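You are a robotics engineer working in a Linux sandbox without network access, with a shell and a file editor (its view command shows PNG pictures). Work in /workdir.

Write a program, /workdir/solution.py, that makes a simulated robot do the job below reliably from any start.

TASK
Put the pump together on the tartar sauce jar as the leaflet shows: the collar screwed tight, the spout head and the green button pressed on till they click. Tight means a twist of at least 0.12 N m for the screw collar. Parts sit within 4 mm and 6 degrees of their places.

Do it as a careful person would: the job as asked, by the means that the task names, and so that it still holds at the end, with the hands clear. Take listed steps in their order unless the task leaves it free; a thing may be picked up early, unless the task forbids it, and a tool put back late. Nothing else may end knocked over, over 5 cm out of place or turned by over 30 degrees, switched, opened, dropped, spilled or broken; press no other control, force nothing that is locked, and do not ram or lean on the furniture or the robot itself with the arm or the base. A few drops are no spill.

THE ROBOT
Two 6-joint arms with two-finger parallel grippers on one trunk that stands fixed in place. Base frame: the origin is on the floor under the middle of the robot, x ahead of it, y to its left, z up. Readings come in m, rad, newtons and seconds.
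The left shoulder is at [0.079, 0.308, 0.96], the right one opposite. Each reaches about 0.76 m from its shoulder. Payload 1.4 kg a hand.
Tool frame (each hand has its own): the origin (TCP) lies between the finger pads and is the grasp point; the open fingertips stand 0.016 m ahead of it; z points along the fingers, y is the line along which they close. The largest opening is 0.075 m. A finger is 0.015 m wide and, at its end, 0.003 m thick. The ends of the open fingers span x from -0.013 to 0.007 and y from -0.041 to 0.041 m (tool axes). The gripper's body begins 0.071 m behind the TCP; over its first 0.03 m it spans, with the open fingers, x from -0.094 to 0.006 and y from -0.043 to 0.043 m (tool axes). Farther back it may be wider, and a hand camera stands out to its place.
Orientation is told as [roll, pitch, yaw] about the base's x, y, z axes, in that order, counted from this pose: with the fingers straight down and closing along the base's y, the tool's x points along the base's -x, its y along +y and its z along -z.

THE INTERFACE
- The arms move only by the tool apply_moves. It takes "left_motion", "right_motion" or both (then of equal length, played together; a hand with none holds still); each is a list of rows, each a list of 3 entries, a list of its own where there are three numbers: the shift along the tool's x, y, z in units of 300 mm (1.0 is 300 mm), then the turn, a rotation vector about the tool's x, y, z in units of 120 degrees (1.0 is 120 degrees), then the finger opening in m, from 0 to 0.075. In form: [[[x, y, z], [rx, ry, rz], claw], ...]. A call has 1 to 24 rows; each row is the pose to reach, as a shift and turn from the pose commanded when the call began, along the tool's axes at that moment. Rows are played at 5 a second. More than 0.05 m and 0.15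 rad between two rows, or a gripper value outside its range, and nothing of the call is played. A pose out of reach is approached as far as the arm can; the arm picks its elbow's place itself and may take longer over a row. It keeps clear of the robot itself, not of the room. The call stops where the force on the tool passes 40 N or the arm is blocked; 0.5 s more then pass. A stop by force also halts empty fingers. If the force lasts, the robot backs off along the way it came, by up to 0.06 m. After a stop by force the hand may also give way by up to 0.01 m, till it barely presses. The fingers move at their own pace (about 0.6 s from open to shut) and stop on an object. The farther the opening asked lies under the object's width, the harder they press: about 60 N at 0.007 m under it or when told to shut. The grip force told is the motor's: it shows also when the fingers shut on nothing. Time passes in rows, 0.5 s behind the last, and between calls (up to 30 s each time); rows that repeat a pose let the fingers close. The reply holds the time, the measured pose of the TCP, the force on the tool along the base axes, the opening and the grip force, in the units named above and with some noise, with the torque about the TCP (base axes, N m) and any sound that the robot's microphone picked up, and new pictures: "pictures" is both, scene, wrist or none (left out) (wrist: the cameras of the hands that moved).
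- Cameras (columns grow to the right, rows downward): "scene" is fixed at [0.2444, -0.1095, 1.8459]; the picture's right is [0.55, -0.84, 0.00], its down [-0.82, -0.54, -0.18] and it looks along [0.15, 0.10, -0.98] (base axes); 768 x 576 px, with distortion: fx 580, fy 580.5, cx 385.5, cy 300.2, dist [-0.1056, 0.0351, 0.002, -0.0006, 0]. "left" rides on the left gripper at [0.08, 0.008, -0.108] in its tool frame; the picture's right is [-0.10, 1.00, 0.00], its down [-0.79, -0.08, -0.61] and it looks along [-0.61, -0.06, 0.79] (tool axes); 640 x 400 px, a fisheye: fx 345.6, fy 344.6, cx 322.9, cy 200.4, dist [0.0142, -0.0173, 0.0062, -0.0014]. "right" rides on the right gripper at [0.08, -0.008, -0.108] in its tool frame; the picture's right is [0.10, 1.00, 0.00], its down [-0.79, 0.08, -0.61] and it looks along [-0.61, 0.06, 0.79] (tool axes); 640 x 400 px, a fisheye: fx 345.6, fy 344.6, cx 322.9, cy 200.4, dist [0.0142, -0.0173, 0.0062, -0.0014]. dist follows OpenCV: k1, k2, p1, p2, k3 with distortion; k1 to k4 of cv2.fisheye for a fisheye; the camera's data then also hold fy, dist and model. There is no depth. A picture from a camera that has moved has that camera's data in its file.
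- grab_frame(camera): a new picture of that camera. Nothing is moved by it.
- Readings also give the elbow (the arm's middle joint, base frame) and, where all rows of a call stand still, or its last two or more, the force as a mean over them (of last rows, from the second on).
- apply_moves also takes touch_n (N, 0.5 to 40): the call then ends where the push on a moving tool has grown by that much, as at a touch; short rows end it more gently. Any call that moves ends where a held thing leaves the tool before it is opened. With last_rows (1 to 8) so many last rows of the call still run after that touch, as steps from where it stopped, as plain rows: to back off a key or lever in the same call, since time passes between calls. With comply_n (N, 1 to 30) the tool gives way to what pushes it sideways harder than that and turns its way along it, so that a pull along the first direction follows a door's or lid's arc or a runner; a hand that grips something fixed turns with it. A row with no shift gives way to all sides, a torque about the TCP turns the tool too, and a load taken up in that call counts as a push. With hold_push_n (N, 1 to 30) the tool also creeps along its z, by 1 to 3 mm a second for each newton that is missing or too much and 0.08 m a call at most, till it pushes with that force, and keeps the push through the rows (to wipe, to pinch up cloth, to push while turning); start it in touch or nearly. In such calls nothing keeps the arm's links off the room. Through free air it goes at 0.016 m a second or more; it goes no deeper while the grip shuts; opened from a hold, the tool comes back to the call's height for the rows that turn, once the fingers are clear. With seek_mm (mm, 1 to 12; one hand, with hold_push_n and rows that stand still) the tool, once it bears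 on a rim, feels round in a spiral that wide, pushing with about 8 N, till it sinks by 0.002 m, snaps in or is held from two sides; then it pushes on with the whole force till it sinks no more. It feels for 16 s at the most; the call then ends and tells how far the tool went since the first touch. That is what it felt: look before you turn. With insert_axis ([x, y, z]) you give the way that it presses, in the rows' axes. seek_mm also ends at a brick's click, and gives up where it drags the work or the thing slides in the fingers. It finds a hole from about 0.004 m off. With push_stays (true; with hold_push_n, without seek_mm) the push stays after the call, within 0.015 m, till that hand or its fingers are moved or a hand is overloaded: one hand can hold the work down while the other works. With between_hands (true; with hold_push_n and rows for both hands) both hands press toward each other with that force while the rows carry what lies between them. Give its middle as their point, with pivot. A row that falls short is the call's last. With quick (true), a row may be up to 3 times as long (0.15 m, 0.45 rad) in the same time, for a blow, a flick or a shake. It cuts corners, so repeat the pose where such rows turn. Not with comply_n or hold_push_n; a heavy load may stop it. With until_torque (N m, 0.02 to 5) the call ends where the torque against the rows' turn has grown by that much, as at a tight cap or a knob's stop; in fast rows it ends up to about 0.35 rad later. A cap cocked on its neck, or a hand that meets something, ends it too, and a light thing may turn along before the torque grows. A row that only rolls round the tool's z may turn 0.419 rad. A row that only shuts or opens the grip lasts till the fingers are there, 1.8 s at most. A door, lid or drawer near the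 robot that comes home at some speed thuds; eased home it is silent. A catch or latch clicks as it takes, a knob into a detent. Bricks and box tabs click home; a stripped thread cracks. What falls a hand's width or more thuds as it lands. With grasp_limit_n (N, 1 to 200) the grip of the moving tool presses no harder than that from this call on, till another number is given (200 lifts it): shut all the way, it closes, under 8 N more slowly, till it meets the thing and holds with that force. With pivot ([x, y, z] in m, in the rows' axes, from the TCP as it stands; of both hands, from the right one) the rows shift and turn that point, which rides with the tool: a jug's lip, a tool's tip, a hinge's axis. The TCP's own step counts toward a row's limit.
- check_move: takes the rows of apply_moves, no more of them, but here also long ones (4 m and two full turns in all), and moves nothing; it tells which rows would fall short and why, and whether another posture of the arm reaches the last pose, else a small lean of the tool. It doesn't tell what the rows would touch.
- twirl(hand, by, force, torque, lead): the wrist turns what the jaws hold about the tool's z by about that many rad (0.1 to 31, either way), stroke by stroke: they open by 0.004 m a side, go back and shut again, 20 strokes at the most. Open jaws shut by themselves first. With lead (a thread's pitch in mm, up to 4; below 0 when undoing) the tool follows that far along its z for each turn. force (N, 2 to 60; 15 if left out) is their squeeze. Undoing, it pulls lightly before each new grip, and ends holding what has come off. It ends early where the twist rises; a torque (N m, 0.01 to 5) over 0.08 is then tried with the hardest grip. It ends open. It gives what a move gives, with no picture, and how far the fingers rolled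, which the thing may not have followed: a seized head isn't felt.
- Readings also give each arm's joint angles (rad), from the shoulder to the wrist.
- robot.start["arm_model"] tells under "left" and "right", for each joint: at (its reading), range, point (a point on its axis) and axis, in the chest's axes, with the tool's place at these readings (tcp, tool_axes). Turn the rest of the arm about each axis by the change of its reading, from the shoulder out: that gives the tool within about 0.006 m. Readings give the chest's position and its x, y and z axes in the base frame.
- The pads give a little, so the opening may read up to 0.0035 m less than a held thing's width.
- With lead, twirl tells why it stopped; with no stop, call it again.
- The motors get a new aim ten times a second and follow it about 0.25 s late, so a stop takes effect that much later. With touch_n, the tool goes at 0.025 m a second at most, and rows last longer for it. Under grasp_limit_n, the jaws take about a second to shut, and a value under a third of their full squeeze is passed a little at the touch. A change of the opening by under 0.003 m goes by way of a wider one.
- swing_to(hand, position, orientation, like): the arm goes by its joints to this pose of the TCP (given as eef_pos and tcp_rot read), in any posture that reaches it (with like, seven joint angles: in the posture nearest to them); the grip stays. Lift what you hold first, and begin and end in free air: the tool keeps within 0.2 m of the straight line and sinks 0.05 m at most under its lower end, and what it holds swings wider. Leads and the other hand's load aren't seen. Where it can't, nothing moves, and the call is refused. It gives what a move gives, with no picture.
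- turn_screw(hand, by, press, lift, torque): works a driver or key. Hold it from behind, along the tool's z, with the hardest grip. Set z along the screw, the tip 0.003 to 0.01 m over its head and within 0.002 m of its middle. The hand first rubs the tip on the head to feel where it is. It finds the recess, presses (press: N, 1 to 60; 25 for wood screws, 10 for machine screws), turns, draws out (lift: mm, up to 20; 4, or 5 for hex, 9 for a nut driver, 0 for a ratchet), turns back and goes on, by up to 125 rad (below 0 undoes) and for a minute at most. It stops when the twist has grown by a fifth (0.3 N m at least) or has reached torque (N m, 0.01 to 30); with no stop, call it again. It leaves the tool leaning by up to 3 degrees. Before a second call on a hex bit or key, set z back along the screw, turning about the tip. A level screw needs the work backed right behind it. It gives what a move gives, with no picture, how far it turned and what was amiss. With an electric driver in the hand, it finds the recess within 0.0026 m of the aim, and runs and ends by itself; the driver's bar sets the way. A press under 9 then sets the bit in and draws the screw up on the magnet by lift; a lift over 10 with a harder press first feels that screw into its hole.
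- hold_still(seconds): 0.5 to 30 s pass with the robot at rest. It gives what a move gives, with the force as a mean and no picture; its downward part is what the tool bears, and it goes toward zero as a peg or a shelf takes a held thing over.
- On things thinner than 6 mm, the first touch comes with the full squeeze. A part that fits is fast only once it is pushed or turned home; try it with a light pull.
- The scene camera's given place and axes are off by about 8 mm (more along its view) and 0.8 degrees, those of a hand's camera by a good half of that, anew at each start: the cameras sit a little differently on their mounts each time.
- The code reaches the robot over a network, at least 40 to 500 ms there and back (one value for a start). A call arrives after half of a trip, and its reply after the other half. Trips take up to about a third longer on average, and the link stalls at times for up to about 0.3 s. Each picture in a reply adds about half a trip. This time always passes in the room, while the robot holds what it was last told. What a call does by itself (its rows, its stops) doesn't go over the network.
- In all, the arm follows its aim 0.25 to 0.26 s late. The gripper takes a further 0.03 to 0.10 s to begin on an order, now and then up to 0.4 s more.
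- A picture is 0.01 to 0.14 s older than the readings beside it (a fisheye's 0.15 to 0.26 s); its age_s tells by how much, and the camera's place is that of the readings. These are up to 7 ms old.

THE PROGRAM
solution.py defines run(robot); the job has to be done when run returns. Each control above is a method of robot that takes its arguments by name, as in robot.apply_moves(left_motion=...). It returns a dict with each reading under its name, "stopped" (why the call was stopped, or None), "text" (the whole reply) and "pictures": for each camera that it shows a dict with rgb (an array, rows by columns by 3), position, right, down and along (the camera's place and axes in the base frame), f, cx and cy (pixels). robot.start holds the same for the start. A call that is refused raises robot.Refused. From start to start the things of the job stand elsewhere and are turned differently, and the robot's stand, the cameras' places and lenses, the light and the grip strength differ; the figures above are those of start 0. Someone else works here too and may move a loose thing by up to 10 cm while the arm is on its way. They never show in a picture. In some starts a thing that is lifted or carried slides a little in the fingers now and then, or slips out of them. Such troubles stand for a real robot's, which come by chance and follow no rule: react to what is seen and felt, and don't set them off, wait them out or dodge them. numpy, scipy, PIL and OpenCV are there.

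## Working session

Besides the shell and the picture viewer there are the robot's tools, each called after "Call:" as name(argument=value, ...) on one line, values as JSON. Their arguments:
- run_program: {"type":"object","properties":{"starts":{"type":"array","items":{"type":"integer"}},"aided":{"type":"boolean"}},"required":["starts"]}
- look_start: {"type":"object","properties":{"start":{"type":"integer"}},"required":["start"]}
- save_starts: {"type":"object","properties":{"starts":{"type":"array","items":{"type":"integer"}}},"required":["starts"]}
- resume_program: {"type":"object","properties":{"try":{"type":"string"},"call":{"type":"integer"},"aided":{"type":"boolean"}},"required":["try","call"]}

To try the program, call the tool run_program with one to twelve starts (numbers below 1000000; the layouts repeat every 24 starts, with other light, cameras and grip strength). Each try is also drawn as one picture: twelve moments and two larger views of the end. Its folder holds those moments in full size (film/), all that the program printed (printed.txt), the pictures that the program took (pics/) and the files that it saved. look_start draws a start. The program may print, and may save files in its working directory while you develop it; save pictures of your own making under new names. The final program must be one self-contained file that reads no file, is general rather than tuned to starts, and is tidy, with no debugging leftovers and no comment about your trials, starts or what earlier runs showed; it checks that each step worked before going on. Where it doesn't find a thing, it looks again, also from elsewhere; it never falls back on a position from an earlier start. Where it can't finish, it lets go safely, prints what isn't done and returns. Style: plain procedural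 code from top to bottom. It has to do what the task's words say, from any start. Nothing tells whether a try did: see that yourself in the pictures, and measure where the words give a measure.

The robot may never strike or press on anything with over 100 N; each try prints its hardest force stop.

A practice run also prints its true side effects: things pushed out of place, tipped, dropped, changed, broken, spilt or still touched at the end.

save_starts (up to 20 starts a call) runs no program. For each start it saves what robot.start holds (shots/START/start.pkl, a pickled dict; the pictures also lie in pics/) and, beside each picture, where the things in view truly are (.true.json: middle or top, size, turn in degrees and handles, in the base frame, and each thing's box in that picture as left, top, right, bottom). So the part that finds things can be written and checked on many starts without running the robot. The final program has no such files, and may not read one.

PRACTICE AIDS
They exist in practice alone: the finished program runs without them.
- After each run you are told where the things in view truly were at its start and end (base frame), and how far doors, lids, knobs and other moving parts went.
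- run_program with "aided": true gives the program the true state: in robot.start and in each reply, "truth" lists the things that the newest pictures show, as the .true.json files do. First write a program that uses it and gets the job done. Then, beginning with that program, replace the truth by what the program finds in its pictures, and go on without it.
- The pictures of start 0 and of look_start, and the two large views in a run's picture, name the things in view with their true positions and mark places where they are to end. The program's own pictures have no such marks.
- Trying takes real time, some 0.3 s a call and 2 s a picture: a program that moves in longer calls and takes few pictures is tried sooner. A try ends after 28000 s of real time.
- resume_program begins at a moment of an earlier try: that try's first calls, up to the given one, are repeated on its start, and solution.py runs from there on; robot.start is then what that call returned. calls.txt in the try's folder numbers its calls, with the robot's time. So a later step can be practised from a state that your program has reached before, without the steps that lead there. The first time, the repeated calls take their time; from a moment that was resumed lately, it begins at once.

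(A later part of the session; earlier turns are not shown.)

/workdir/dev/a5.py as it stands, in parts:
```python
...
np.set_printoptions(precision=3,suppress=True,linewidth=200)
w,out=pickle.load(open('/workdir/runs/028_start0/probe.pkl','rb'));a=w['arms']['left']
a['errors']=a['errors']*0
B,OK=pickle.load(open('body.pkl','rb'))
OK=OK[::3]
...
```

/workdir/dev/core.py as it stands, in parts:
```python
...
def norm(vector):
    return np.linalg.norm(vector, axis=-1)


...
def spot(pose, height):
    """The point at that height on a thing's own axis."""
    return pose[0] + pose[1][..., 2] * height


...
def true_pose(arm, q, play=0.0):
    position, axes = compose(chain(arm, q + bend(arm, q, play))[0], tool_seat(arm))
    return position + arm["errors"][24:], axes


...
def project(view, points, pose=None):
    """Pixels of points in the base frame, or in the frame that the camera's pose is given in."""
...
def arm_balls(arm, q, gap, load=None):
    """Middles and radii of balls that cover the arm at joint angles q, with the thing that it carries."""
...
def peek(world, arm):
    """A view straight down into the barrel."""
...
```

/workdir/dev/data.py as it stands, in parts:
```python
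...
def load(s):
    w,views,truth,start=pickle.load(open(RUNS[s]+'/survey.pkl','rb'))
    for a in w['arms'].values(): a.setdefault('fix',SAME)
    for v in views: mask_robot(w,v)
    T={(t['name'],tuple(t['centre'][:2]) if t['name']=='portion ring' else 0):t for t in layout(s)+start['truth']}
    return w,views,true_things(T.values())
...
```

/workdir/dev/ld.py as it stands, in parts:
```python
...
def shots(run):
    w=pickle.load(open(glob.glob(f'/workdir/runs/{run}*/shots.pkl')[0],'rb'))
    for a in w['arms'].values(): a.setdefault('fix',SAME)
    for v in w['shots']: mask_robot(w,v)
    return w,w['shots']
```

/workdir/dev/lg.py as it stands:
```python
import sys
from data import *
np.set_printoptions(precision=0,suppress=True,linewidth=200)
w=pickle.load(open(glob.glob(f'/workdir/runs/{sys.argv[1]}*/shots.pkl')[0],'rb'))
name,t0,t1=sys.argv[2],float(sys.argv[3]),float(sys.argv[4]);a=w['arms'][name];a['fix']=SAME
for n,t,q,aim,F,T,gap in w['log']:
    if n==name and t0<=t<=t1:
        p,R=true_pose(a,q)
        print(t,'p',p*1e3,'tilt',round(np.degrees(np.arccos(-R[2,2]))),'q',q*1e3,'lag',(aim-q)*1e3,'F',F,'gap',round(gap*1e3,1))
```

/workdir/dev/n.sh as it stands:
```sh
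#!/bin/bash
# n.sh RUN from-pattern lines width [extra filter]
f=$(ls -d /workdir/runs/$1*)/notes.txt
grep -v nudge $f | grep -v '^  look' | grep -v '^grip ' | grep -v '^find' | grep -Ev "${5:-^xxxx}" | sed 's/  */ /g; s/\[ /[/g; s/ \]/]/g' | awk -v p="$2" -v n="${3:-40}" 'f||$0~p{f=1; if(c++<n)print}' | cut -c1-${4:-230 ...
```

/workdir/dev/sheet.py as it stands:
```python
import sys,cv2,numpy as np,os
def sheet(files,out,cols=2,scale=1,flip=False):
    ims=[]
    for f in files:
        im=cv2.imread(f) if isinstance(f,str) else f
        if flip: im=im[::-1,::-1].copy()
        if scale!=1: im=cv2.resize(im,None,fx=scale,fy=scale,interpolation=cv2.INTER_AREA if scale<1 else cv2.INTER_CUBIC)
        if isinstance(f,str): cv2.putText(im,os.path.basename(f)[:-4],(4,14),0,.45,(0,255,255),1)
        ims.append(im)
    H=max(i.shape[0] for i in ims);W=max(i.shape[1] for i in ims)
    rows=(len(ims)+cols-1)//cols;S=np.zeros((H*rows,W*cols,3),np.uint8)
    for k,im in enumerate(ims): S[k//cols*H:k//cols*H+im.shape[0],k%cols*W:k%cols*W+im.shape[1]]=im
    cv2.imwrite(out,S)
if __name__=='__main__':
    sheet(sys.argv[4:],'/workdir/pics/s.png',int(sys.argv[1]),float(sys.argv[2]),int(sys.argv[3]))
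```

```bash
cd /workdir/dev; cat > a6.py <<'E'
from data import *
w,out=pickle.load(open('/workdir/runs/028_start0/probe.pkl','rb'));a=w['arms']['left']
a['errors']=a['errors']*0
B,OK=pickle.load(open('body.pkl','rb'))
def balls(q):
    P,r=arm_balls(a,q,.04);k=np.r_[np.arange(0,len(r)-14),np.arange(len(r)-5,len(r))];return P[:,k],r[k]
PO,r=balls(np.vstack([B,OK[true_pose(a,OK)[0][:,0]<.36]]))
ims=[]
for y0 in np.arange(-.15,.31,.06):
    im=np.full((560,380,3),255,np.uint8)
    for P in PO:
        m=np.abs(P[:,1]-y0)<.03
        for p,rr in zip(P[m][::2],r[m][::2]): cv2.circle(im,(int((p[0]+.05)*1000),int((1.26-p[2])*1000)),int(rr*1000)+1,(180,180,180),-1)
    for x in (0,.1,.2,.3): cv2.line(im,(int((x+.05)*1000),0),(int((x+.05)*1000),560),(255,0,0),1)
    for z in (.8,.9,1,1.1,1.2): cv2.line(im,(0,int((1.26-z)*1000)),(380,int((1.26-z)*1000)),(255,0,0),1)
    cv2.putText(im,'y=%.2f'%y0,(5,550),0,.7,(0,0,255),2);ims.append(im)
cv2.imwrite('/tmp/body.png',cv2.resize(np.vstack([np.hstack(ims[:4]),np.hstack(ims[4:8])]),None,fx=.7,fy=.7,interpolation=cv2.INTER_AREA))
E
timeout 280 python3 a6.py
```

```text
(no output)
```

View /tmp/body.png

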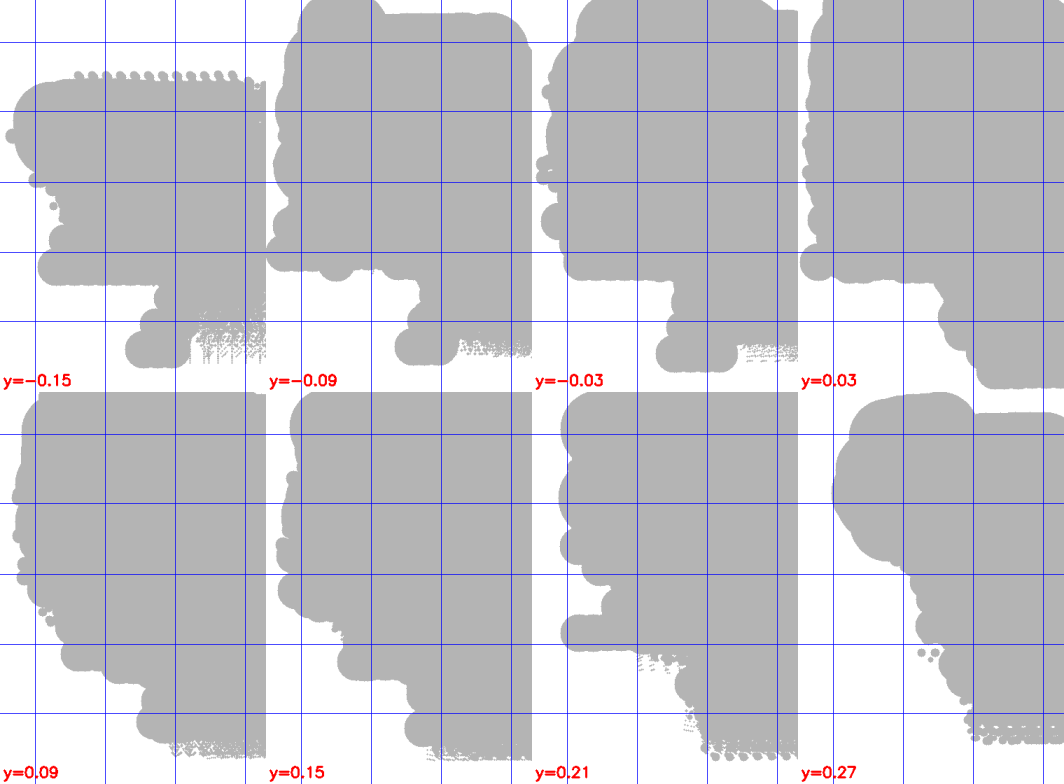

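```bash
cd /workdir/dev; cat > a5.py <<'E'
from data import *
np.set_printoptions(precision=3,suppress=True,linewidth=200)
w,out=pickle.load(open('/workdir/runs/028_start0/probe.pkl','rb'));a=w['arms']['left']
a['errors']=a['errors']*0
B,OK=pickle.load(open('body.pkl','rb'))
OK=OK[::3];B=B[(B[:,2]<2.6)&(B[:,0]<1.3)];OK=OK[(OK[:,2]<2.6)&(OK[:,0]<1.3)]
def balls(q):
    P,r=arm_balls(a,q,.04);k=np.r_[np.arange(0,len(r)-14),np.arange(len(r)-5,len(r))];return P[:,k],r[k]
PB,r=balls(B);PO,_=balls(OK)
def far(P,hx,top):
    d=np.stack([np.maximum(P[...,0]-hx,0),np.maximum(P[...,2]-top,0)],-1)
    return (norm(d)-r).min(-1)
res=[]
for hx in (.08,.1,.12,.14,.16):
    for top in (.76,.78,.8,.82,.84,.86):
        b,o=far(PB,hx,top),far(PO,hx,top)
        m=np.quantile(b,.96);res.append(((o<m).mean(),hx,top,m,b.std(),b.max()))
for x in sorted(res)[:8]: print(np.array(x))
_,hx,top,m,_,_=sorted(res)[0]
b=far(PB,hx,top);print(np.sort(b)[::6])
for k in np.argsort(-b)[:8]: print(B[k],b[k])
for q in ([0.969,0.142,2.403,0.083,1.98,0.7],[0.969,0.034,2.309,0.291,1.952,0.673],[0.975,0.61,2.12,-0.036,1.985,0.744]): print(far(balls(np.array([q]))[0],hx,top))
E
timeout 280 python3 a5.py
```

```text
[0.051 0.16  0.84  0.027 0.016 0.109]
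[0.055 0.14  0.82  0.053 0.018 0.129]
[0.056 0.16  0.82  0.04  0.02  0.129]
[0.056 0.16  0.86  0.019 0.014 0.089]
[0.062 0.14  0.84  0.044 0.015 0.109]
[0.066 0.12  0.8   0.081 0.019 0.149]
[0.066 0.12  0.82  0.07  0.016 0.129]
[0.07  0.1   0.8   0.096 0.017 0.149]
[-0.026 -0.01  -0.008 -0.005 -0.001 -0.001  0.     0.007  0.012  0.014  0.016  0.018  0.019  0.019  0.022  0.023  0.024  0.025  0.028]
[ 0.917 -0.78   2.55   0.584  1.801  0.228] 0.10942942601214492
[ 0.875 -0.326  2.395  1.006  1.562 -0.147] 0.04668180793081933
[ 1.058  0.465  1.947  0.828  1.729 -0.98 ] 0.028659112566633244
[ 0.703  0.466  2.294  0.348  0.906 -1.525] 0.027680706897351866
[ 1.159  0.22   2.119  1.02   1.782 -0.749] 0.02759870874026413
[ 0.922  0.37   2.282  0.288  1.367 -0.799] 0.02617561695104167
[ 1.09   0.225  2.087  0.785  1.531 -0.833] 0.025930765585090537
[ 1.112  0.296  2.012  0.568  1.433 -0.481] 0.025739618526132962
[0.003]
[0.048]
[-0.006]
```

```bash
cd /workdir/dev; grep -c PEEK ../runs/022*/notes.txt; cat > a7.py <<'E'
from data import *
rows=[]
for s in (50,55,56,58,59):
    d=glob.glob(f'/workdir/runs/022_start{s}')[0]
    idx=[int(l.split()[1]) for l in open(d+'/notes.txt') if l.startswith('PEEK')]
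    w=pickle.load(open(d+'/shots.pkl','rb'));row=[]
    for i in idx[:3]:
        v=w['shots'][i];b=[t for t in v['fitted'] if t['kind']=='barrel'][0]
        p=project(v,spot(b['pose'],.134));k=3.3;size=200
        M=np.array([[k,0,size/2-k*p[0]],[0,k,size/2-k*p[1]]])
        im=cv2.warpAffine(v['rgb'][...,::-1].copy(),M,(size,size),flags=cv2.INTER_CUBIC)
        q=project(v,spot(b['pose'],.012))@M[:,:2].T+M[:,2]
        cv2.drawMarker(im,(int(q[0]),5),(0,0,255),cv2.MARKER_CROSS,8);cv2.drawMarker(im,(5,int(q[1])),(0,0,255),cv2.MARKER_CROSS,8)
        row.append(im)
    while len(row)<3: row.append(np.zeros((200,200,3),np.uint8))
    rows.append(np.vstack(row))
cv2.imwrite('/tmp/peek.png',np.hstack(rows))
E
timeout 200 python3 a7.py
```

```text
../runs/022_start48/notes.txt:1
../runs/022_start49/notes.txt:3
../runs/022_start50/notes.txt:3
../runs/022_start51/notes.txt:3
../runs/022_start52/notes.txt:3
../runs/022_start53/notes.txt:0
../runs/022_start54/notes.txt:2
../runs/022_start55/notes.txt:3
../runs/022_start56/notes.txt:3
../runs/022_start57/notes.txt:0
../runs/022_start58/notes.txt:3
../runs/022_start59/notes.txt:3
```

View /tmp/peek.png

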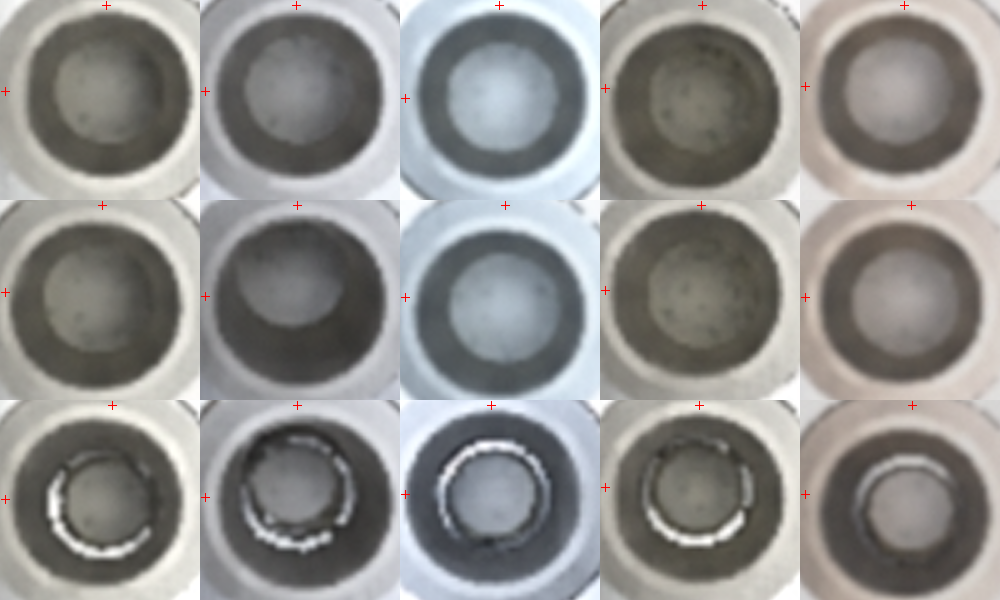

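```bash
cd /workdir/dev; sed -n '48,252p' ../runs/022_start48/notes.txt | grep -E "line up|dipped|truth|SEAT|touched|measure" | sed 's/  */ /g; s/\[ /[/g; s/ \]/]/g' | awk '/truth/{t=$0;next} /measure/{m=$0;next} /line up/{l=$0;next} {print l; print t; print $0}' | cut -c1-200; grep -h "dipped lid" ../runs/022*/notes.txt | sed 's/  */ /g; s/\[ /[/g; s/ \]/]/g' | tail -12
```

```text
line up lid 2 [0.39 -0.47 0.24 13.69 2.1 -12.84] height 3.2781
 truth [('jar', [0.367, -0.1, 0.802], [0.74, 0.865], 0, -96.0), ('lid', [0.368, -0.099, 0.883], [0.864, 0.902], 1, -5.0), ('barrel', [0.323, 0.057, 0.807], [0.74, 0.874], 0, -17.0), ('plunger', [0.575
dipped lid [-1.02 0.43 0.75 -16.45 -1.18 15.26] F [-2. 1.7 3.7]
line up lid 1 [-0.43 -0.41 0.03 -8.55 -15.72 -10.14] height 5.2343
 truth [('jar', [0.367, -0.1, 0.802], [0.74, 0.865], 0, -96.0), ('lid', [0.369, -0.1, 0.886], [0.868, 0.904], 1, -5.0), ('barrel', [0.323, 0.057, 0.807], [0.74, 0.874], 0, -17.0), ('plunger', [0.575, 
dipped lid [4.72 -2.64 1.07 -3.22 6.2 10.59] F [-4.7 5.3 2.1]
line up lid 4 [0.14 -1.13 0.03 -7.73 4.24 -7.05] height 5.2102
 truth [('jar', [0.367, -0.1, 0.802], [0.74, 0.865], 0, -96.0), ('lid', [0.368, -0.099, 0.886], [0.868, 0.904], 1, -6.0), ('barrel', [0.323, 0.057, 0.807], [0.74, 0.874], 0, -17.0), ('plunger', [0.575
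dipped lid [-1.64 1.28 -0.71 7.86 -4.67 3.95] F [-3.2 3. 1.6]
line up lid 3 [-0.1 0.12 0.72 -19.68 -12.13 -3.3] height 2.7978
 truth [('jar', [0.367, -0.1, 0.802], [0.74, 0.865], 0, -96.0), ('lid', [0.368, -0.101, 0.883], [0.864, 0.902], 1, -6.0), ('barrel', [0.323, 0.057, 0.807], [0.74, 0.874], 0, -17.0), ('plunger', [0.575
dipped lid [-1.83 0.68 -3.82 25.88 19.43 -1.11] F [-3.5 3.5 0.4]
line up lid 2 [0.42 -0.12 0.69 -25.62 -4.31 4.12] height 2.8549
 truth [('jar', [0.367, -0.1, 0.802], [0.74, 0.865], 0, -96.0), ('lid', [0.367, -0.101, 0.883], [0.864, 0.902], 1, -6.0), ('barrel', [0.323, 0.057, 0.807], [0.74, 0.874], 0, -17.0), ('plunger', [0.575
dipped lid [-0.59 -0.22 -4.15 23.28 9.25 -6.78] F [-2.9 4.1 0.2]
line up lid 1 [0.13 -0.31 0.91 -5.92 6.81 4.51] height 2.634
 truth [('jar', [0.367, -0.1, 0.802], [0.74, 0.865], 0, -96.0), ('lid', [0.367, -0.1, 0.884], [0.865, 0.902], 1, -6.0), ('barrel', [0.323, 0.057, 0.807], [0.74, 0.874], 0, -17.0), ('plunger', [0.575, 
dipped lid [-0.87 0.82 -6.38 7.4 2.84 -4.06] F [-3.3 4.3 -0.7]
line up lid 1 [0.13 -0.31 0.91 -5.92 6.81 4.51] height 2.634
 truth [('jar', [0.367, -0.1, 0.802], [0.74, 0.865], 0, -96.0), ('lid', [0.367, -0.1, 0.884], [0.865, 0.902], 1, -6.0), ('barrel', [0.323, 0.057, 0.807], [0.74, 0.874], 0, -17.0), ('plunger', [0.575, 
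touched lid [-0.77 0.61 1.27 7.25 2.9 -6.72] F [-2.1 2.5 0.4]
line up lid 1 [0.13 -0.31 0.91 -5.92 6.81 4.51] height 2.634
 truth [('jar', [0.367, -0.1, 0.802], [0.74, 0.865], 0, -96.0), ('lid', [0.366, -0.1, 0.875], [0.858, 0.893], 0, -6.0), ('barrel', [0.323, 0.057, 0.807], [0.74, 0.874], 0, -17.0), ('plunger', [0.575, 
SEAT lid 0.4594 [0.05 0.83 2.19 -2.86 11.83 -5.15] height 120.1931
dipped lid [-0.59 -0.22 -4.15 23.28 9.25 -6.78] F [-2.9 4.1 0.2]
dipped lid [-0.87 0.82 -6.38 7.4 2.84 -4.06] F [-3.3 4.3 -0.7]
dipped lid [-1.41 0.29 -5.02 19.15 17.29 -7.35] F [-1.4 1.7 0.4]
dipped lid [-1.71 0.72 -5.74 8.94 6.18 -8.82] F [-4.3 1.9 -1.8]
dipped lid [-1.11 0.18 -5.23 27.93 18.08 -12.17] F [-0.9 1.2 0.1]
dipped lid [-0.62 -0.63 -5.81 20.73 31.1 0.23] F [-1.6 1. 0.2]
dipped lid [-0.53 -0.13 -5.65 -2.06 6.81 -14.98] F [-2.8 2.8 1.9]
dipped lid [-2.78 -0.58 -3.99 38.78 7.25 5.8] F [0.4 1.3 -1.4]
dipped lid [0. -1.25 -3.65 22.21 42.34 -10.66] F [-3. 2.4 0.7]
dipped lid [-1.13 2.04 -3.88 -25.01 1.15 2.56] F [-0.7 -1.6 1.3]
dipped lid [1.53 0.55 -4.47 27.85 28.23 5.33] F [-2.8 1.6 0.2]
dipped lid [-0.92 -0.18 -4.61 25.52 13.87 -5.83] F [-3.8 3.9 -0.1]
```

```bash
cd /workdir/dev; grep -h -E "dipped (spout|button)|depth|press|unloaded|HEARD|SEAT (spout|button)" ../runs/022_start5[0568]/notes.txt | sed 's/  */ /g; s/\[ /[/g; s/ \]/]/g' | cut -c1-170 | head -90
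```

```text
HEARD 264.0 ['heard: thud']
dipped spout [-1.71 -3. 1.4 -31.95 -1.03 -4.97] F [-1.9 1.2 2.]
 depth [-1.91 -1.55 2.35 -32.84 4.59 -1.92] height 231.7433
 press 5 [0.63 2.42 -2.11 13.76 -1.37 0.41] F [1.2 0.4 4.3] [-0.01, 0.05, -0.02] 0.0285
 press 9 [0.39 4.66 -6.98 27.72 0.72 3.4] F [0.8 -0.3 7.4] [-0.04, 0.0, -0.02] 0.0285
HEARD 835.1 ['heard: snap']
 press 14 [0.94 5.73 -14.08 29.73 0.78 5.99] F [1.4 -0.1 12.2] [-0.05, 0.04, -0.01] 0.0285
 press 19 [0.83 4.59 -16.05 23.02 -6.98 4.6] F [0.2 0.6 19.4] [0.01, 0.03, 0.01] 0.0285
 press 24 [-0.1 5.46 -19.09 26.79 -2.92 3.82] F [0.6 0.3 24.2] [0.01, 0.07, 0.03] 0.0285
 press 29 [-0.34 5.16 -24.6 31.37 8.1 3.21] F [-0.9 0.7 26.6] [-0.1, 0.07, 0.01] 0.0285
 press 33 [0.23 5.78 -25.87 29.71 0.5 5.56] F [-0.2 1.7 35.6] [0.07, 0.08, 0.03] 0.0285
 press 37 [1.89 3.78 -13.08 9.46 -33.34 0.93] F [-0.3 -0.8 2.9] [0.08, 0.01, 0.04] 0.0285
 unloaded [1.41 1.87 -11.81 1.01 -32.38 1.33] F [-1.2 -0.1 3.8] height 215.276
 NO CLICK depth [0.19 0.29 -14.98 -15.27 1.46 -1.79] height 214.4274
SEAT spout 0.4841 [0.13 -2.14 -6.19 -9.65 8.93 -3.31] height 214.8092
HEARD 330.3 ['heard: thud']
dipped spout [1.04 -1.64 1.42 0.69 -10.79 -2.87] F [-3.5 1.7 4.3]
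 depth [0.62 -0.79 -3.71 52.51 0. -2.75] height 225.882
 press 5 [-0.62 -0.31 -0.93 4.8 -0.54 -3.41] F [-2.1 0.6 2.3] [-0.03, -0.02, 0.02] 0.0285
 press 9 [-1.01 0.83 -4.14 14.39 4.86 -4.1] F [-0.8 -1.1 6.8] [-0.07, 0.03, 0.01] 0.0285
 press 14 [0.15 1.79 -7.03 16.34 4.66 -1.12] F [0. -1. 12.8] [0.0, 0.0, 0.06] 0.0285
HEARD 856.2 ['heard: snap']
 press 19 [0.28 1.48 -11.8 16.1 2.85 -0.46] F [0.7 0.2 19.4] [-0.02, -0.05, -0.01] 0.0285
 press 24 [-0.42 2.76 -14.38 17.97 0.63 -0.36] F [-1.9 -1.1 24.3] [-0.01, -0.03, 0.03] 0.0285
 press 29 [-1.51 1.73 -18.98 21.1 2.17 -3.47] F [-1.2 0.5 26.] [-0.08, -0.04, 0.04] 0.0285
 press 33 [-0.78 3.21 -19.94 20.67 -2.49 -0.36] F [-1. -0.2 33.8] [-0.01, -0.02, 0.03] 0.0285
 press 37 [-0.73 3.07 -20.35 22.85 -0.84 -1.38] F [-1.7 0.8 36.6] [-0.04, -0.11, 0.08] 0.0285
 unloaded [-1.01 -1.5 -9.61 -9.19 -19.8 -4.54] F [-2.7 -0.2 2.] height 216.2143
 NO CLICK depth [-0.73 -2.28 -13.63 52.02 -10.69 -6.89] height 215.959
SEAT spout 0.4388 [1.58 -0.39 -5.03 18.34 -0.25 -9.72] height 215.9702
dipped button [1.15 0.3 -6.61 21.46 -1.05 -0.29] F [-0.9 0.9 2.3]
 depth [0.66 0.18 -6.99 20.43 -4.28 0.11] height 247.3985
 press 5 [-0.2 0.03 0.14 1.67 -1. -2.86] F [0. -0.9 4.2] [-0.01, -0.05, 0.01] 0.0363
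 press 9 [-1.12 -0.79 -0.68 2.24 3.06 -6.47] F [0.2 -0.9 8.2] [0.04, -0.05, 0.0] 0.0363
HEARD 999.6 ['heard: snap']
 press 14 [-1.14 -0.76 -2.52 1.6 8.97 -6.06] F [-0.4 -1.1 13.4] [0.04, -0.11, 0.0] 0.0363
 press 19 [-1. -0.01 -3.21 0.29 7.83 -6.52] F [-0.8 -1. 17.8] [0.02, -0.12, 0.03] 0.0363
 press 24 [-2.91 0.3 -8.6 9.8 20.9 -5.81] F [-1.8 0.3 22.] [0.03, -0.19, 0.04] 0.0363
 press 29 [-3.48 -0.57 -10.57 8.77 16.78 -10.08] F [-1.3 0. 29.2] [0.04, -0.16, 0.03] 0.0363
 press 33 [-3.21 0.41 -11.46 7.19 15.6 -8.15] F [-1.7 -0.4 34.5] [0.04, -0.19, 0.05] 0.0363
 press 37 [-0.29 -1. -2.17 -11.56 -14.63 -6.29] F [-2. 0.5 3.5] [-0.04, 0.02, 0.01] 0.0363
 unloaded [-0.53 -0.98 -1.72 -12.05 -17.08 -1.33] F [-1.6 0.6 3.] height 245.7125
 NO CLICK depth [0.84 -0.8 -8.24 2.62 -9.23 -0.02] height 245.7924
SEAT button 0.5501 [0.81 -1.36 -4.51 17.24 -0.23 0.07] height 246.4906
HEARD 440.5 ['heard: thud']
dipped spout [-0.25 -0.07 -3.48 -13.67 -1.49 -10.9] F [-2.6 -1.7 2.2]
 depth [0.05 -0.07 -3.56 -9.77 -3.16 -15.14] height 225.2357
 press 5 [-0.07 -0.55 0.29 -1.16 -0.01 2.79] F [-2.9 -1.8 1.8] [0.01, -0.04, 0.02] 0.0286
 press 9 [-0.34 -0.15 -3.69 -6.78 6.33 1.89] F [-0.9 0. 5.2] [-0.01, -0.04, -0.01] 0.0286
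HEARD 999.9 ['heard: snap']
 press 14 [-0.45 -0.26 -9.73 -7.71 11.13 2.] F [-1.4 0.4 10.2] [0.04, -0.05, -0.04] 0.0286
 press 19 [-0.42 0.32 -11.03 -2.16 -0.38 0.99] F [-0.4 0.8 19.6] [0.05, -0.07, -0.01] 0.0286
 press 24 [-1.54 -1.16 -13.42 -9.12 5.74 1.25] F [-0.5 -0.6 22.9] [0.06, -0.14, 0.03] 0.0286
 press 29 [-1.69 -1.25 -18.4 -13.88 11.96 2.83] F [-2. -1.5 26.3] [0.12, -0.18, 0.04] 0.0286
 press 33 [-1.82 -0.85 -18.95 -11.77 7.11 2.45] F [-1. -0.1 33.4] [0.15, -0.18, 0.04] 0.0286
 press 37 [-0.78 1.62 -10.16 13.05 -9.86 5.04] F [-0.7 0.4 4.7] [0.08, -0.06, -0.01] 0.0286
 unloaded [-0.69 1.16 -9.75 11.93 -9.67 3.77] F [-1.4 -0.4 1.8] height 215.3678
 NO CLICK depth [-0.75 -0.14 -14.33 8.89 -20.68 -4.6] height 214.3928
SEAT spout 0.3203 [1.95 0.21 -5.34 23.1 -5.76 -3.04] height 215.6591
dipped button [-0.04 0.46 -3.92 -10.24 9.92 8.79] F [-1.2 -0.3 -0.2]
 depth [0.11 0.63 -4.37 -10.97 12.19 -0.05] height 249.2602
 press 5 [-0.27 0.42 -0.96 -1.93 -0.39 3.27] F [1.7 0.2 4.2] [0.02, 0.0, 0.02] 0.0365
 press 9 [0.05 0.66 -1.88 -3.99 -0.56 5.7] F [0.1 0.3 6.4] [0.08, -0.03, 0.01] 0.0365
HEARD 1096.2 ['heard: snap']
 press 14 [1.42 0.97 -3.56 -2.66 -2.88 4.7] F [-0.8 -0.7 13.1] [0.12, -0.06, -0.02] 0.0365
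 press 19 [1.39 0.41 -4.08 -4.32 -1.86 2.] F [-0.3 0.7 18.7] [0.1, -0.11, 0.0] 0.0365
 press 24 [-0.23 0.03 -6.51 -6.03 -0.91 2.33] F [-0.1 -0.3 23.] [0.14, -0.11, 0.03] 0.0365
 press 29 [-0.69 0.27 -11.2 -12.19 4.92 2.42] F [-0.7 -0.8 26.8] [0.19, -0.14, 0.04] 0.0365
 press 33 [-0.67 0.2 -11.97 -9.85 2.84 3.08] F [-0.2 -0.8 33.] [0.17, -0.18, -0.01] 0.0365
 press 37 [0.3 2.63 -3.48 12.95 -14.63 4.72] F [-0.2 0.2 3.7] [0.1, -0.03, 0.01] 0.0365
 unloaded [0.68 1.45 -3.25 12.59 -16.94 2.16] F [-1.6 -0.9 2.3] height 244.4892
 NO CLICK depth [0.18 1.57 -8.09 -3.66 4.7 -0.01] height 245.4804
SEAT button 0.516 [2.67 0.41 -5.02 -14.34 -16.27 0.07] height 245.9839
HEARD 258.2 ['heard: thud']
dipped spout [-1.33 -0.92 -4.81 -9.39 7.12 -17.93] F [-2.6 1. 1.5]
 depth [-0.38 0.55 -4.34 -7.35 11.01 -16.36] height 224.2932
 press 5 [-0.22 -0.1 -0.07 3.28 0.19 -0.36] F [0.8 -0.1 4.2] [-0.05, -0.03, -0.02] 0.0287
 press 9 [-1.4 2.57 -4.72 12.95 7.88 3.84] F [2. -0.2 6.7] [-0.11, 0.04, 0.0] 0.0287
HEARD 899.5 ['heard: snap']
 press 14 [-1.71 2.82 -11.43 18.33 12.9 3.4] F [0.5 0.3 11.1] [-0.08, -0.01, 0.01] 0.0287
 press 19 [-1.08 2.07 -14.05 15.34 2.94 4.] F [-0.3 0.6 19.] [-0.04, 0.04, -0.02] 0.0287
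 press 24 [-2.4 3.61 -18.74 19.39 10.54 3.08] F [0.2 0.4 24.] [-0.06, 0.01, -0.02] 0.0287
 press 29 [-2.45 3.17 -22.28 21.97 14.55 2.87] F [-0.1 0.7 28.9] [-0.12, 0.01, -0.07] 0.0287
 press 33 [-2.03 4.15 -23.6 20.44 13.04 4.82] F [-0.8 1.3 34.1] [-0.12, 0.0, -0.02] 0.0287
 press 37 [0.84 1.52 -10.6 0.16 -21.74 4.4] F [-0.9 1. 4.4] [0.1, 0.02, 0.02] 0.0287
 unloaded [0.49 1.34 -10.47 -1.34 -21.73 2.06] F [-1.6 1. 3.1] height 213.772
 NO CLICK depth [-0.14 0.73 -14.34 -6.3 -9.9 -14.5] height 214.2897
SEAT spout 0.3968 [0.26 -0.32 -6.63 1.79 -1.54 -9.79] height 214.3691
dipped spout [-0.74 -2.21 -4.28 -11.44 -27.66 -21.98] F [-3.2 0. 0.7]
 depth [-1.75 -1.37 -4.44 -4.75 -27.1 -25.66] height 225.784
```

```bash
cd /workdir/dev; ./n.sh 022_start51 "screwing_the_collar_tight" 60 210 "truth|measure|line up|watch|settled"
```

```text
CHECKPOINT screwing_the_collar_tight call 298 t 724.3 cpu 119.813
travel left 4 spare 0.0022 ends [26.42 35.] rows 24
FETCH ring 1.4426 left shift inf
travel left 0 spare 0.0047 ends [35. 29.67] rows 14
sight ring left score 0.5348 41 moved [0.18 -0.33 -0.01 -0.19 -0.11 -0.] view [1.1 1.84 1.19 -0.19 2.92 -6.25] [('pump board', 0.42, 101), ('jar', 0.3, 137), ('lid', 0.38, 83), ('collar', 0.44, 30)]
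reached ring [-0.03 -2.39 1.47 -23.02 -11.36 -4.23] F [-0.8 1.4 5.6]
gripped ring 0.0241 [-1.79 1.96 0.83 0.95 -5.76 0.38] F [-1.5 1.8 8.2]
CHECKPOINT ring_taken call 309 t 750.6 cpu 121.4445
travel right 0 spare 0.01 ends [35. 35.] rows 19
travel left 4 spare 0.002 ends [35. 22.98] rows 14
travel right 0 spare 0.01 ends [35. 35.] rows 20
dipped ring [0.24 0.58 -10.61 10.22 8.5 3.55] F [-1.8 0.4 -0.2]
 lowered ring 46.3495 [-0.03 -0.2 0.16 -0.98 -2.18 1.69] F [4. -2.9 1.2] [7.82 -21.97 6.43 -6.5 -7.2 10.77]
 lowered ring 38.5074 [1.07 0.02 2.4 -0.81 -0.8 3.01] F [3.2 -3.3 0.8] [-2.76 -25.48 22.37 -17.93 -6.34 -8.09]
 lowered ring 24.912 [1.2 -0.72 0.46 1.98 -4.47 0.94] F [3.3 -3.3 1.6] [4.58 -26.64 21.4 -13.22 -10.66 -7.7]
touched ring [0.85 -1.19 0.48 4.6 -2.42 -3.87] F [-1.1 1.5 4.6]
SEAT ring 0.5061 [1.86 0.02 1.19 -1.88 -2.93 -0.] height 174.263
CHECKPOINT setting_the_ring_in call 324 t 786.3 cpu 126.8479
FETCH ring 3.843 right shift inf
travel right 0 spare 0.01 ends [35. 35.] rows 21
sight ring right score 0.0033 41 moved [-0.01 0.01 -0. -0. -0. 0.] view [-1.23 0.2 -2.8 -1.59 6.12 1.09] [('spout board', 0.03, 36)]
SETBACK the ring isn't where it was
travel left 0 spare 0.01 ends [35. 35.] rows 21
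travel right 0 spare 0.01 ends [16.56 35.] rows 8
travel right 0 spare 0.01 ends [35. 35.] rows 9
travel right 0 spare 0.01 ends [35. 35.] rows 17
FETCH ring 3.2756 right shift inf
travel right 0 spare 0.01 ends [35. 35.] rows 25
sight ring right score 0.5634 41 moved [0.15 0.21 -0.03 -0.05 0.24 0.] view [-3.33 0.41 1.34 0.63 -0.19 -3.07] [('spout board', 0.44, 28)]
reached ring [4.98 0.56 0.59 11.08 -35.03 20.41] F [4.1 2.1 2.8]
gripped ring 0.0243 [6.73 1.69 8.5 7.36 -45.45 19.28] F [-4.3 -0.8 1.]
CHECKPOINT ring_taken call 349 t 847.7 cpu 133.2495
travel right 5 spare 0.002 ends [5.48 22.9] rows 19
travel left 0 spare 0.01 ends [35. 35.] rows 17
dipped ring [-0.13 -0.72 -32.78 -58.66 108.77 -5.68] F [-3.7 -4.2 -1.6]
 lowered ring 12.6033 [0.21 -2.01 -3.28 -2.6 3.23 -2.27] F [3.1 3.1 1.3] [8.02 -32.2 14.71 -25.6 21.77 -14.29]
touched ring [-0.57 0.54 -14.9 -21.35 15.39 1.55] F [-1.7 -2.2 0.6]
SEAT ring 0.3596 [0.7 0.15 1.09 -4.85 8.3 -0.] height 185.1562
CHECKPOINT setting_the_ring_in call 392 t 921.2 cpu 148.6036
travel right 3 spare 0.0065 ends [11.01 35.] rows 29
FETCH spout 3.5621 right shift inf
travel right 0 spare 0.0086 ends [35. 33.57] rows 18
sight spout right score 0.4566 89 moved [0.12 -0.1 0.04 0.55 0.96 -3.98] view [0.87 -0.39 0.7 2.3 -3.45 -0.58] [('spout board', 0.49, 29)]
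reached spout [-1.19 -0.92 -1. -6.83 4.3 16.13] F [2.4 1.5 -2.]
gripped spout 0.0292 [0.15 0.22 1.37 -0.68 0.58 18.44] F [2.2 1.7 0.]
CHECKPOINT spout_taken call 405 t 952.2 cpu 149.9923
travel right 4 spare 0.0003 ends [35. 22.66] rows 39
travel left 0 spare 0.0003 ends [35. 35.] rows 15
dipped spout [-0.59 1.63 -5.32 -21.24 5.58 3.65] F [-5. -1.7 0.2]
 depth [-0.17 -0.23 -4.47 -24.02 1.76 9.06] height 225.8614
travel left 2 spare 0.0069 ends [35. 35.] rows 22
 press 5 [-0.88 -0.49 -0.81 -6.36 5.12 1.17] F [-0.6 -1. 3.3] [0.04, 0.01, 0.0] 0.0289
 press 9 [-0.91 -2.54 -5.57 -24.44 9.54 -2.97] F [0.1 -0.8 6.3] [0.07, 0.1, 0.0] 0.0289
HEARD 1018.6 ['heard: snap']
 press 14 [-0.23 -2.44 -12.98 -22.75 12.53 -1.69] F [1.9 0.4 14.] [0.0, 0.07, -0.02] 0.0289
 press 19 [-2.16 -1.61 -16.02 -20.26 8. -2.91] F [-0.1 -1.2 18.8] [-0.01, 0.12, 0.01] 0.0289
 press 24 [-2.97 -2.33 -19.18 -22.31 8.59 -0.73] F [-2.9 -0.8 23.] [0.01, 0.09, 0.04] 0.0289
 press 29 [-3.58 -1.26 -25.66 -27.44 15.88 1.68] F [0.2 0.2 29.4] [0.1, 0.13, 0.06] 0.0289
 press 33 [-1.72 -1.13 -12.78 4.15 -22.73 -4.23] F [-3.9 -2.9 0.3] [-0.03, -0.04, -0.04] 0.0289
 unloaded [-1.91 -1.39 -11.17 8.12 -22.12 -2.59] F [-4.7 -2.4 -0.3] height 214.5969
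```

```bash
cd /workdir/dev; awk '/setting_the_ring_in call 324/{f=1} /setting_the_ring_in call 392/{f=0} f' ../runs/022_start51/notes.txt | sed 's/  */ /g; s/\[ /[/g; s/ \]/]/g' | grep -E "look|truth|nudge|settled|reached|STOP|gripped|grip |line up|sight|find" | cut -c1-200 | head -48; python3 lg.py 022_start51 right 786 850 | sed 's/  */ /g; s/\[ /[/g; s/\. / /g' | cut -c1-170 | awk 'NR==1||$0!=p{print}{p=$0}' | tail -16
```

```text
grip ring [inf 3.84] [0. 42.]
 look right 65 ties 0 [0. 0. 0. 0. 0. 0.] t 794.6
sight ring right score 0.0033 41 moved [-0.01 0.01 -0. -0. -0. 0.] view [-1.23 0.2 -2.8 -1.59 6.12 1.09] [('spout board', 0.03, 36)]
 truth [('ring', [0.443, 0.045, 0.92], [0.914, 0.925], 0, -168.0), ('ring', [0.707, -0.154, 0.745], [0.74, 0.751], 0, -5.0)]
 look right 66 ties 95 [-0.47 -0.29 -0.18 0.98 -0.05 -0.52] t 811.9
 look right 67 ties 65 [-0.35 1.08 0.01 2.14 2.38 3.39] t 816.4
find ring [(np.float32(0.4), np.float64(0.59), 0)] [695.65 -164.62 739.72]
grip ring [inf 3.28] [330. 42.]
 look right 68 ties 0 [0. 0. 0. 0. 0. 0.] t 832.7
sight ring right score 0.5634 41 moved [0.15 0.21 -0.03 -0.05 0.24 0.] view [-3.33 0.41 1.34 0.63 -0.19 -3.07] [('spout board', 0.44, 28)]
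 truth [('ring', [0.443, 0.045, 0.92], [0.914, 0.925], 0, -168.0), ('ring', [0.707, -0.154, 0.745], [0.74, 0.751], 0, -5.0)]
 nudge [11.09 7.74 6.41 14.78 -29.96 -4.47] ask [0. 0. 0. -55.64 -26.73 -7.67] got [3.01 30.93 -33.2 -77.54 -35.33 -7.44]
 nudge [-5.42 -3.91 5.46 -23.57 38.18 -31.95] ask [0. -18.51 0. 47.81 13.54 0.] got [-0.59 -39.9 -37.08 44.7 6.07 -6.23]
 nudge [-12.48 -4.77 -26.93 -25.19 67.77 -35.28] ask [0. 31.61 0. 40.03 9.2 7.04] got [0.36 24.09 27.17 24.03 8.44 5.63]
 nudge [2.41 0.28 -0.21 -3.27 -0.23 -28.12] ask [0. 0. 0. -8.57 3. 6.] got [0.27 6.56 -15.54 -22.58 2.41 7.51]
 settled 3 [-4.42 -1.65 -4.45 -13.77 30.05 -21.42]
STOPPED stopped in row 3 (right hand): the force on the tool passed its limit at 40 N (the readings are from after the stop); the commanded pose is now the measured one
reached ring [4.98 0.56 0.59 11.08 -35.03 20.41] F [4.1 2.1 2.8]
gripped ring 0.0243 [6.73 1.69 8.5 7.36 -45.45 19.28] F [-4.3 -0.8 1.]
 look right 69 ties 50 [0.26 0.43 0.33 1.07 -2.47 0.29] t 858.6
 look left 70 ties 22 [0.39 0.92 -0.23 4.3 -3.11 5.03] t 858.6
 truth [('jar', [0.443, 0.046, 0.802], [0.74, 0.865], 0, 82.0), ('lid', [0.443, 0.046, 0.875], [0.858, 0.893], 0, -10.0), ('plunger', [0.443, 0.045, 0.918], [0.865, 0.97], 0, -66.0), ('ring', [0.443, 
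line up ring 0 [-2.7 -0.01 -1.01 18.69 -43.69 0.12] height 6.5423
 nudge [-2.7 -0.01 -1.01 18.69 -43.69 0.12] ask [0. 0. 0. 12.77 0. 35.64] got [1.55 -0.8 3.65 40.91 2.7 34.5]
 nudge [4.99 5.55 3.76 28.92 -73.57 25.52] ask [0. 0. 0. -31. 0. 0.] got [-1.42 -6.6 10.67 -16.42 0.04 0.48]
 nudge [3.39 4.92 2.76 19.41 -65.55 27.26] ask [0. 0. 0. -24.35 -3.2 0.] got [-0.34 1.49 -4.82 -7.92 -19.6 4.05]
 nudge [3.38 0.02 1.79 -1.1 -69.5 20.4] ask [0. 0. 0. -11.26 13.9 0.] got [1.18 0.81 -1.58 0.37 1.66 2.04]
 nudge [3.7 -0.84 1.67 -3.02 -69.66 20.47] ask [0. 0. 0. -9.93 18.14 0.] got [0.56 -1.61 3.68 -4.76 10.98 -0.02]
 nudge [2.37 0.27 1.25 0.83 -61.04 26.03] ask [0. 0. 0. -13.03 0. -32.28] got [-0.75 -0.35 0.06 -13.63 1.03 -27.46]
 settled 6 [-0.4 -0.19 -0.31 7.58 -49.2 9.74]
 look right 71 ties 53 [-0.27 -0.14 0.54 -1.73 -0.96 0.4] t 868.6
 look left 72 ties 19 [0.09 0.14 -0.02 1.01 -3.25 1.1] t 868.6
 truth [('jar', [0.443, 0.046, 0.802], [0.74, 0.865], 0, 82.0), ('lid', [0.443, 0.046, 0.875], [0.858, 0.893], 0, -10.0), ('plunger', [0.443, 0.045, 0.918], [0.865, 0.97], 0, -66.0), ('ring', [0.443, 
line up ring 1 [-0.81 -0.29 -0.25 7.16 -44.32 0.17] height 5.7886
 nudge [-0.81 -0.29 -0.25 7.16 -44.32 0.17] ask [0. 0. 0. 0. -7.14 -19.85] got [0.9 -3.16 6.07 -7.8 -19.38 -18.78]
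 nudge [0.89 -2.21 0.26 7.93 -48.98 -23.73] ask [0. 0. 0. 0. 7.22 -16.11] got [0.24 2.01 -4.77 3.54 5.26 -13.29]
 nudge [0.53 -1.38 -0.17 18.49 -47.27 -32.62] ask [0. 0. 0. 0. 7.51 0.] got [0.05 -0.05 0.85 -0.45 6.33 -1.43]
 settled 3 [-0.16 -0.33 -0.22 23.16 -43.6 -29.98]
 look right 73 ties 53 [0.03 0.11 0.07 -0.48 -2.11 -0.] t 874.6
 look left 74 ties 29 [0.23 -0.06 -0.06 0.43 -2.83 1.59] t 874.6
 truth [('jar', [0.443, 0.046, 0.802], [0.74, 0.865], 0, 82.0), ('lid', [0.443, 0.046, 0.875], [0.858, 0.893], 0, -10.0), ('plunger', [0.443, 0.045, 0.918], [0.865, 0.97], 0, -66.0), ('ring', [0.443, 
line up ring 2 [-1.17 -0.3 -0.39 22.17 -41.64 0.08] height 5.9275
 nudge [-1.17 -0.3 -0.39 22.17 -41.64 0.08] ask [0. 0. 0. 0. -9.98 -24.86] got [0.34 -2.07 2.92 -4.64 -20.83 -24.5]
 nudge [0.67 -2.09 -0.01 25.8 -48.02 -29.4] ask [0. 0. 0. 0. 6.24 -14.62] got [0.6 1.7 -2.9 3.37 2.51 -12.32]
 nudge [0.79 -1.36 0.08 36.18 -47.69 -38.59] ask [0. 0. 0. 0. 8.17 0.] got [-0.06 -1.59 2.45 -2.38 3.64 -2.18]
 nudge [0.29 -0.69 -0.23 38.53 -44.28 -37.94] ask [0. 0. 0. 0. 3.77 0.] got [0.47 0.41 -1.16 1.42 1.18 0.6]
 nudge [0.42 -0.7 -0.34 39.26 -44.09 -37.38] ask [0. 0. 0. 0. 7.06 9.2] got [-0.02 1.36 -2.53 2.57 3.49 15.54]
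 nudge [0.17 -0.9 -0.46 33.75 -44.26 -26.29] ask [0. 0. 0. 0. 4.23 0.] got [-0.26 -1.15 1.58 -1.42 -1.54 0.84]
811.9 p [544 -128 948.] tilt 23 q [375 901 645 1200 1761 503.] lag [11 -69 69 -55 3 19.] F [4 1 1.] gap 74.6
815.5 p [561 -249 943.] tilt 22 q [80 828 799 1121 1333 -502.] lag [1 -89 81 -92 -23 -4.] F [6 -0 2.] gap 74.6
816.4 p [561 -249 943.] tilt 22 q [80 828 797 1122 1333 -506.] lag [0 -90 83 -92 -23 -1.] F [6 1 1.] gap 74.6
821.8 p [199 -501 1018.] tilt 4 q [-866 -2 1667 1358 1540 -598.] lag [-35 -57 106 -67 -48 -27.] F [2 -1 1.] gap 74.6
830.6 p [673 -180 794.] tilt 38 q [253 1273 624 571 1838 336.] lag [5 50 -96 -22 25 31.] F [-2 1 1.] gap 49.7
831.7 p [680 -166 794.] tilt 41 q [273 1287 616 523 1854 368.] lag [9 63 -112 9 16 19.] F [0 -0 0.] gap 49.7
832.7 p [680 -166 793.] tilt 41 q [273 1287 617 523 1855 369.] lag [9 63 -113 9 15 18.] F [-2 -1 0.] gap 49.7
835.1 p [682 -168 754.] tilt 41 q [271 1356 635 435 1859 353.] lag [11 88 -148 8 11 -1.] F [-7 -2 4.] gap 49.7
836.3 p [698 -156 755.] tilt 44 q [274 1387 602 357 1824 345.] lag [8 57 -114 -11 -12 -10.] F [-7 -2 3.] gap 49.7
837.6 p [705 -156 789.] tilt 46 q [274 1347 565 402 1830 339.] lag [8 -16 -77 13 20 -4.] F [-0 -0 -1.] gap 49.7
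839.0 p [690 -161 761.] tilt 42 q [274 1371 592 426 1838 345.] lag [8 51 -104 27 17 19.] F [0 1 1.] gap 49.7
840.2 p [697 -159 765.] tilt 44 q [274 1378 577 403 1841 352.] lag [8 45 -89 -8 17 17.] F [-6 -2 2.] gap 49.7
841.5 p [696 -160 755.] tilt 44 q [274 1392 585 387 1844 350.] lag [8 53 -97 8 14 19.] F [4 2 3.] gap 49.7
843.7 p [698 -161 763.] tilt 44 q [273 1382 580 392 1848 348.] lag [0 11 5 -5 -4 2.] F [-4 -1 1.] gap 24.3
845.5 p [701 -160 791.] tilt 45 q [274 1354 529 461 1848 348.] lag [0 -24 12 -14 -4 2.] F [-4 -1 -1.] gap 24.3
847.7 p [672 -167 776.] tilt 37 q [274 1403 420 682 1848 348.] lag [-1 -89 -6 -97 -4 2.] F [-22 -5 -2.] gap 24.3
```

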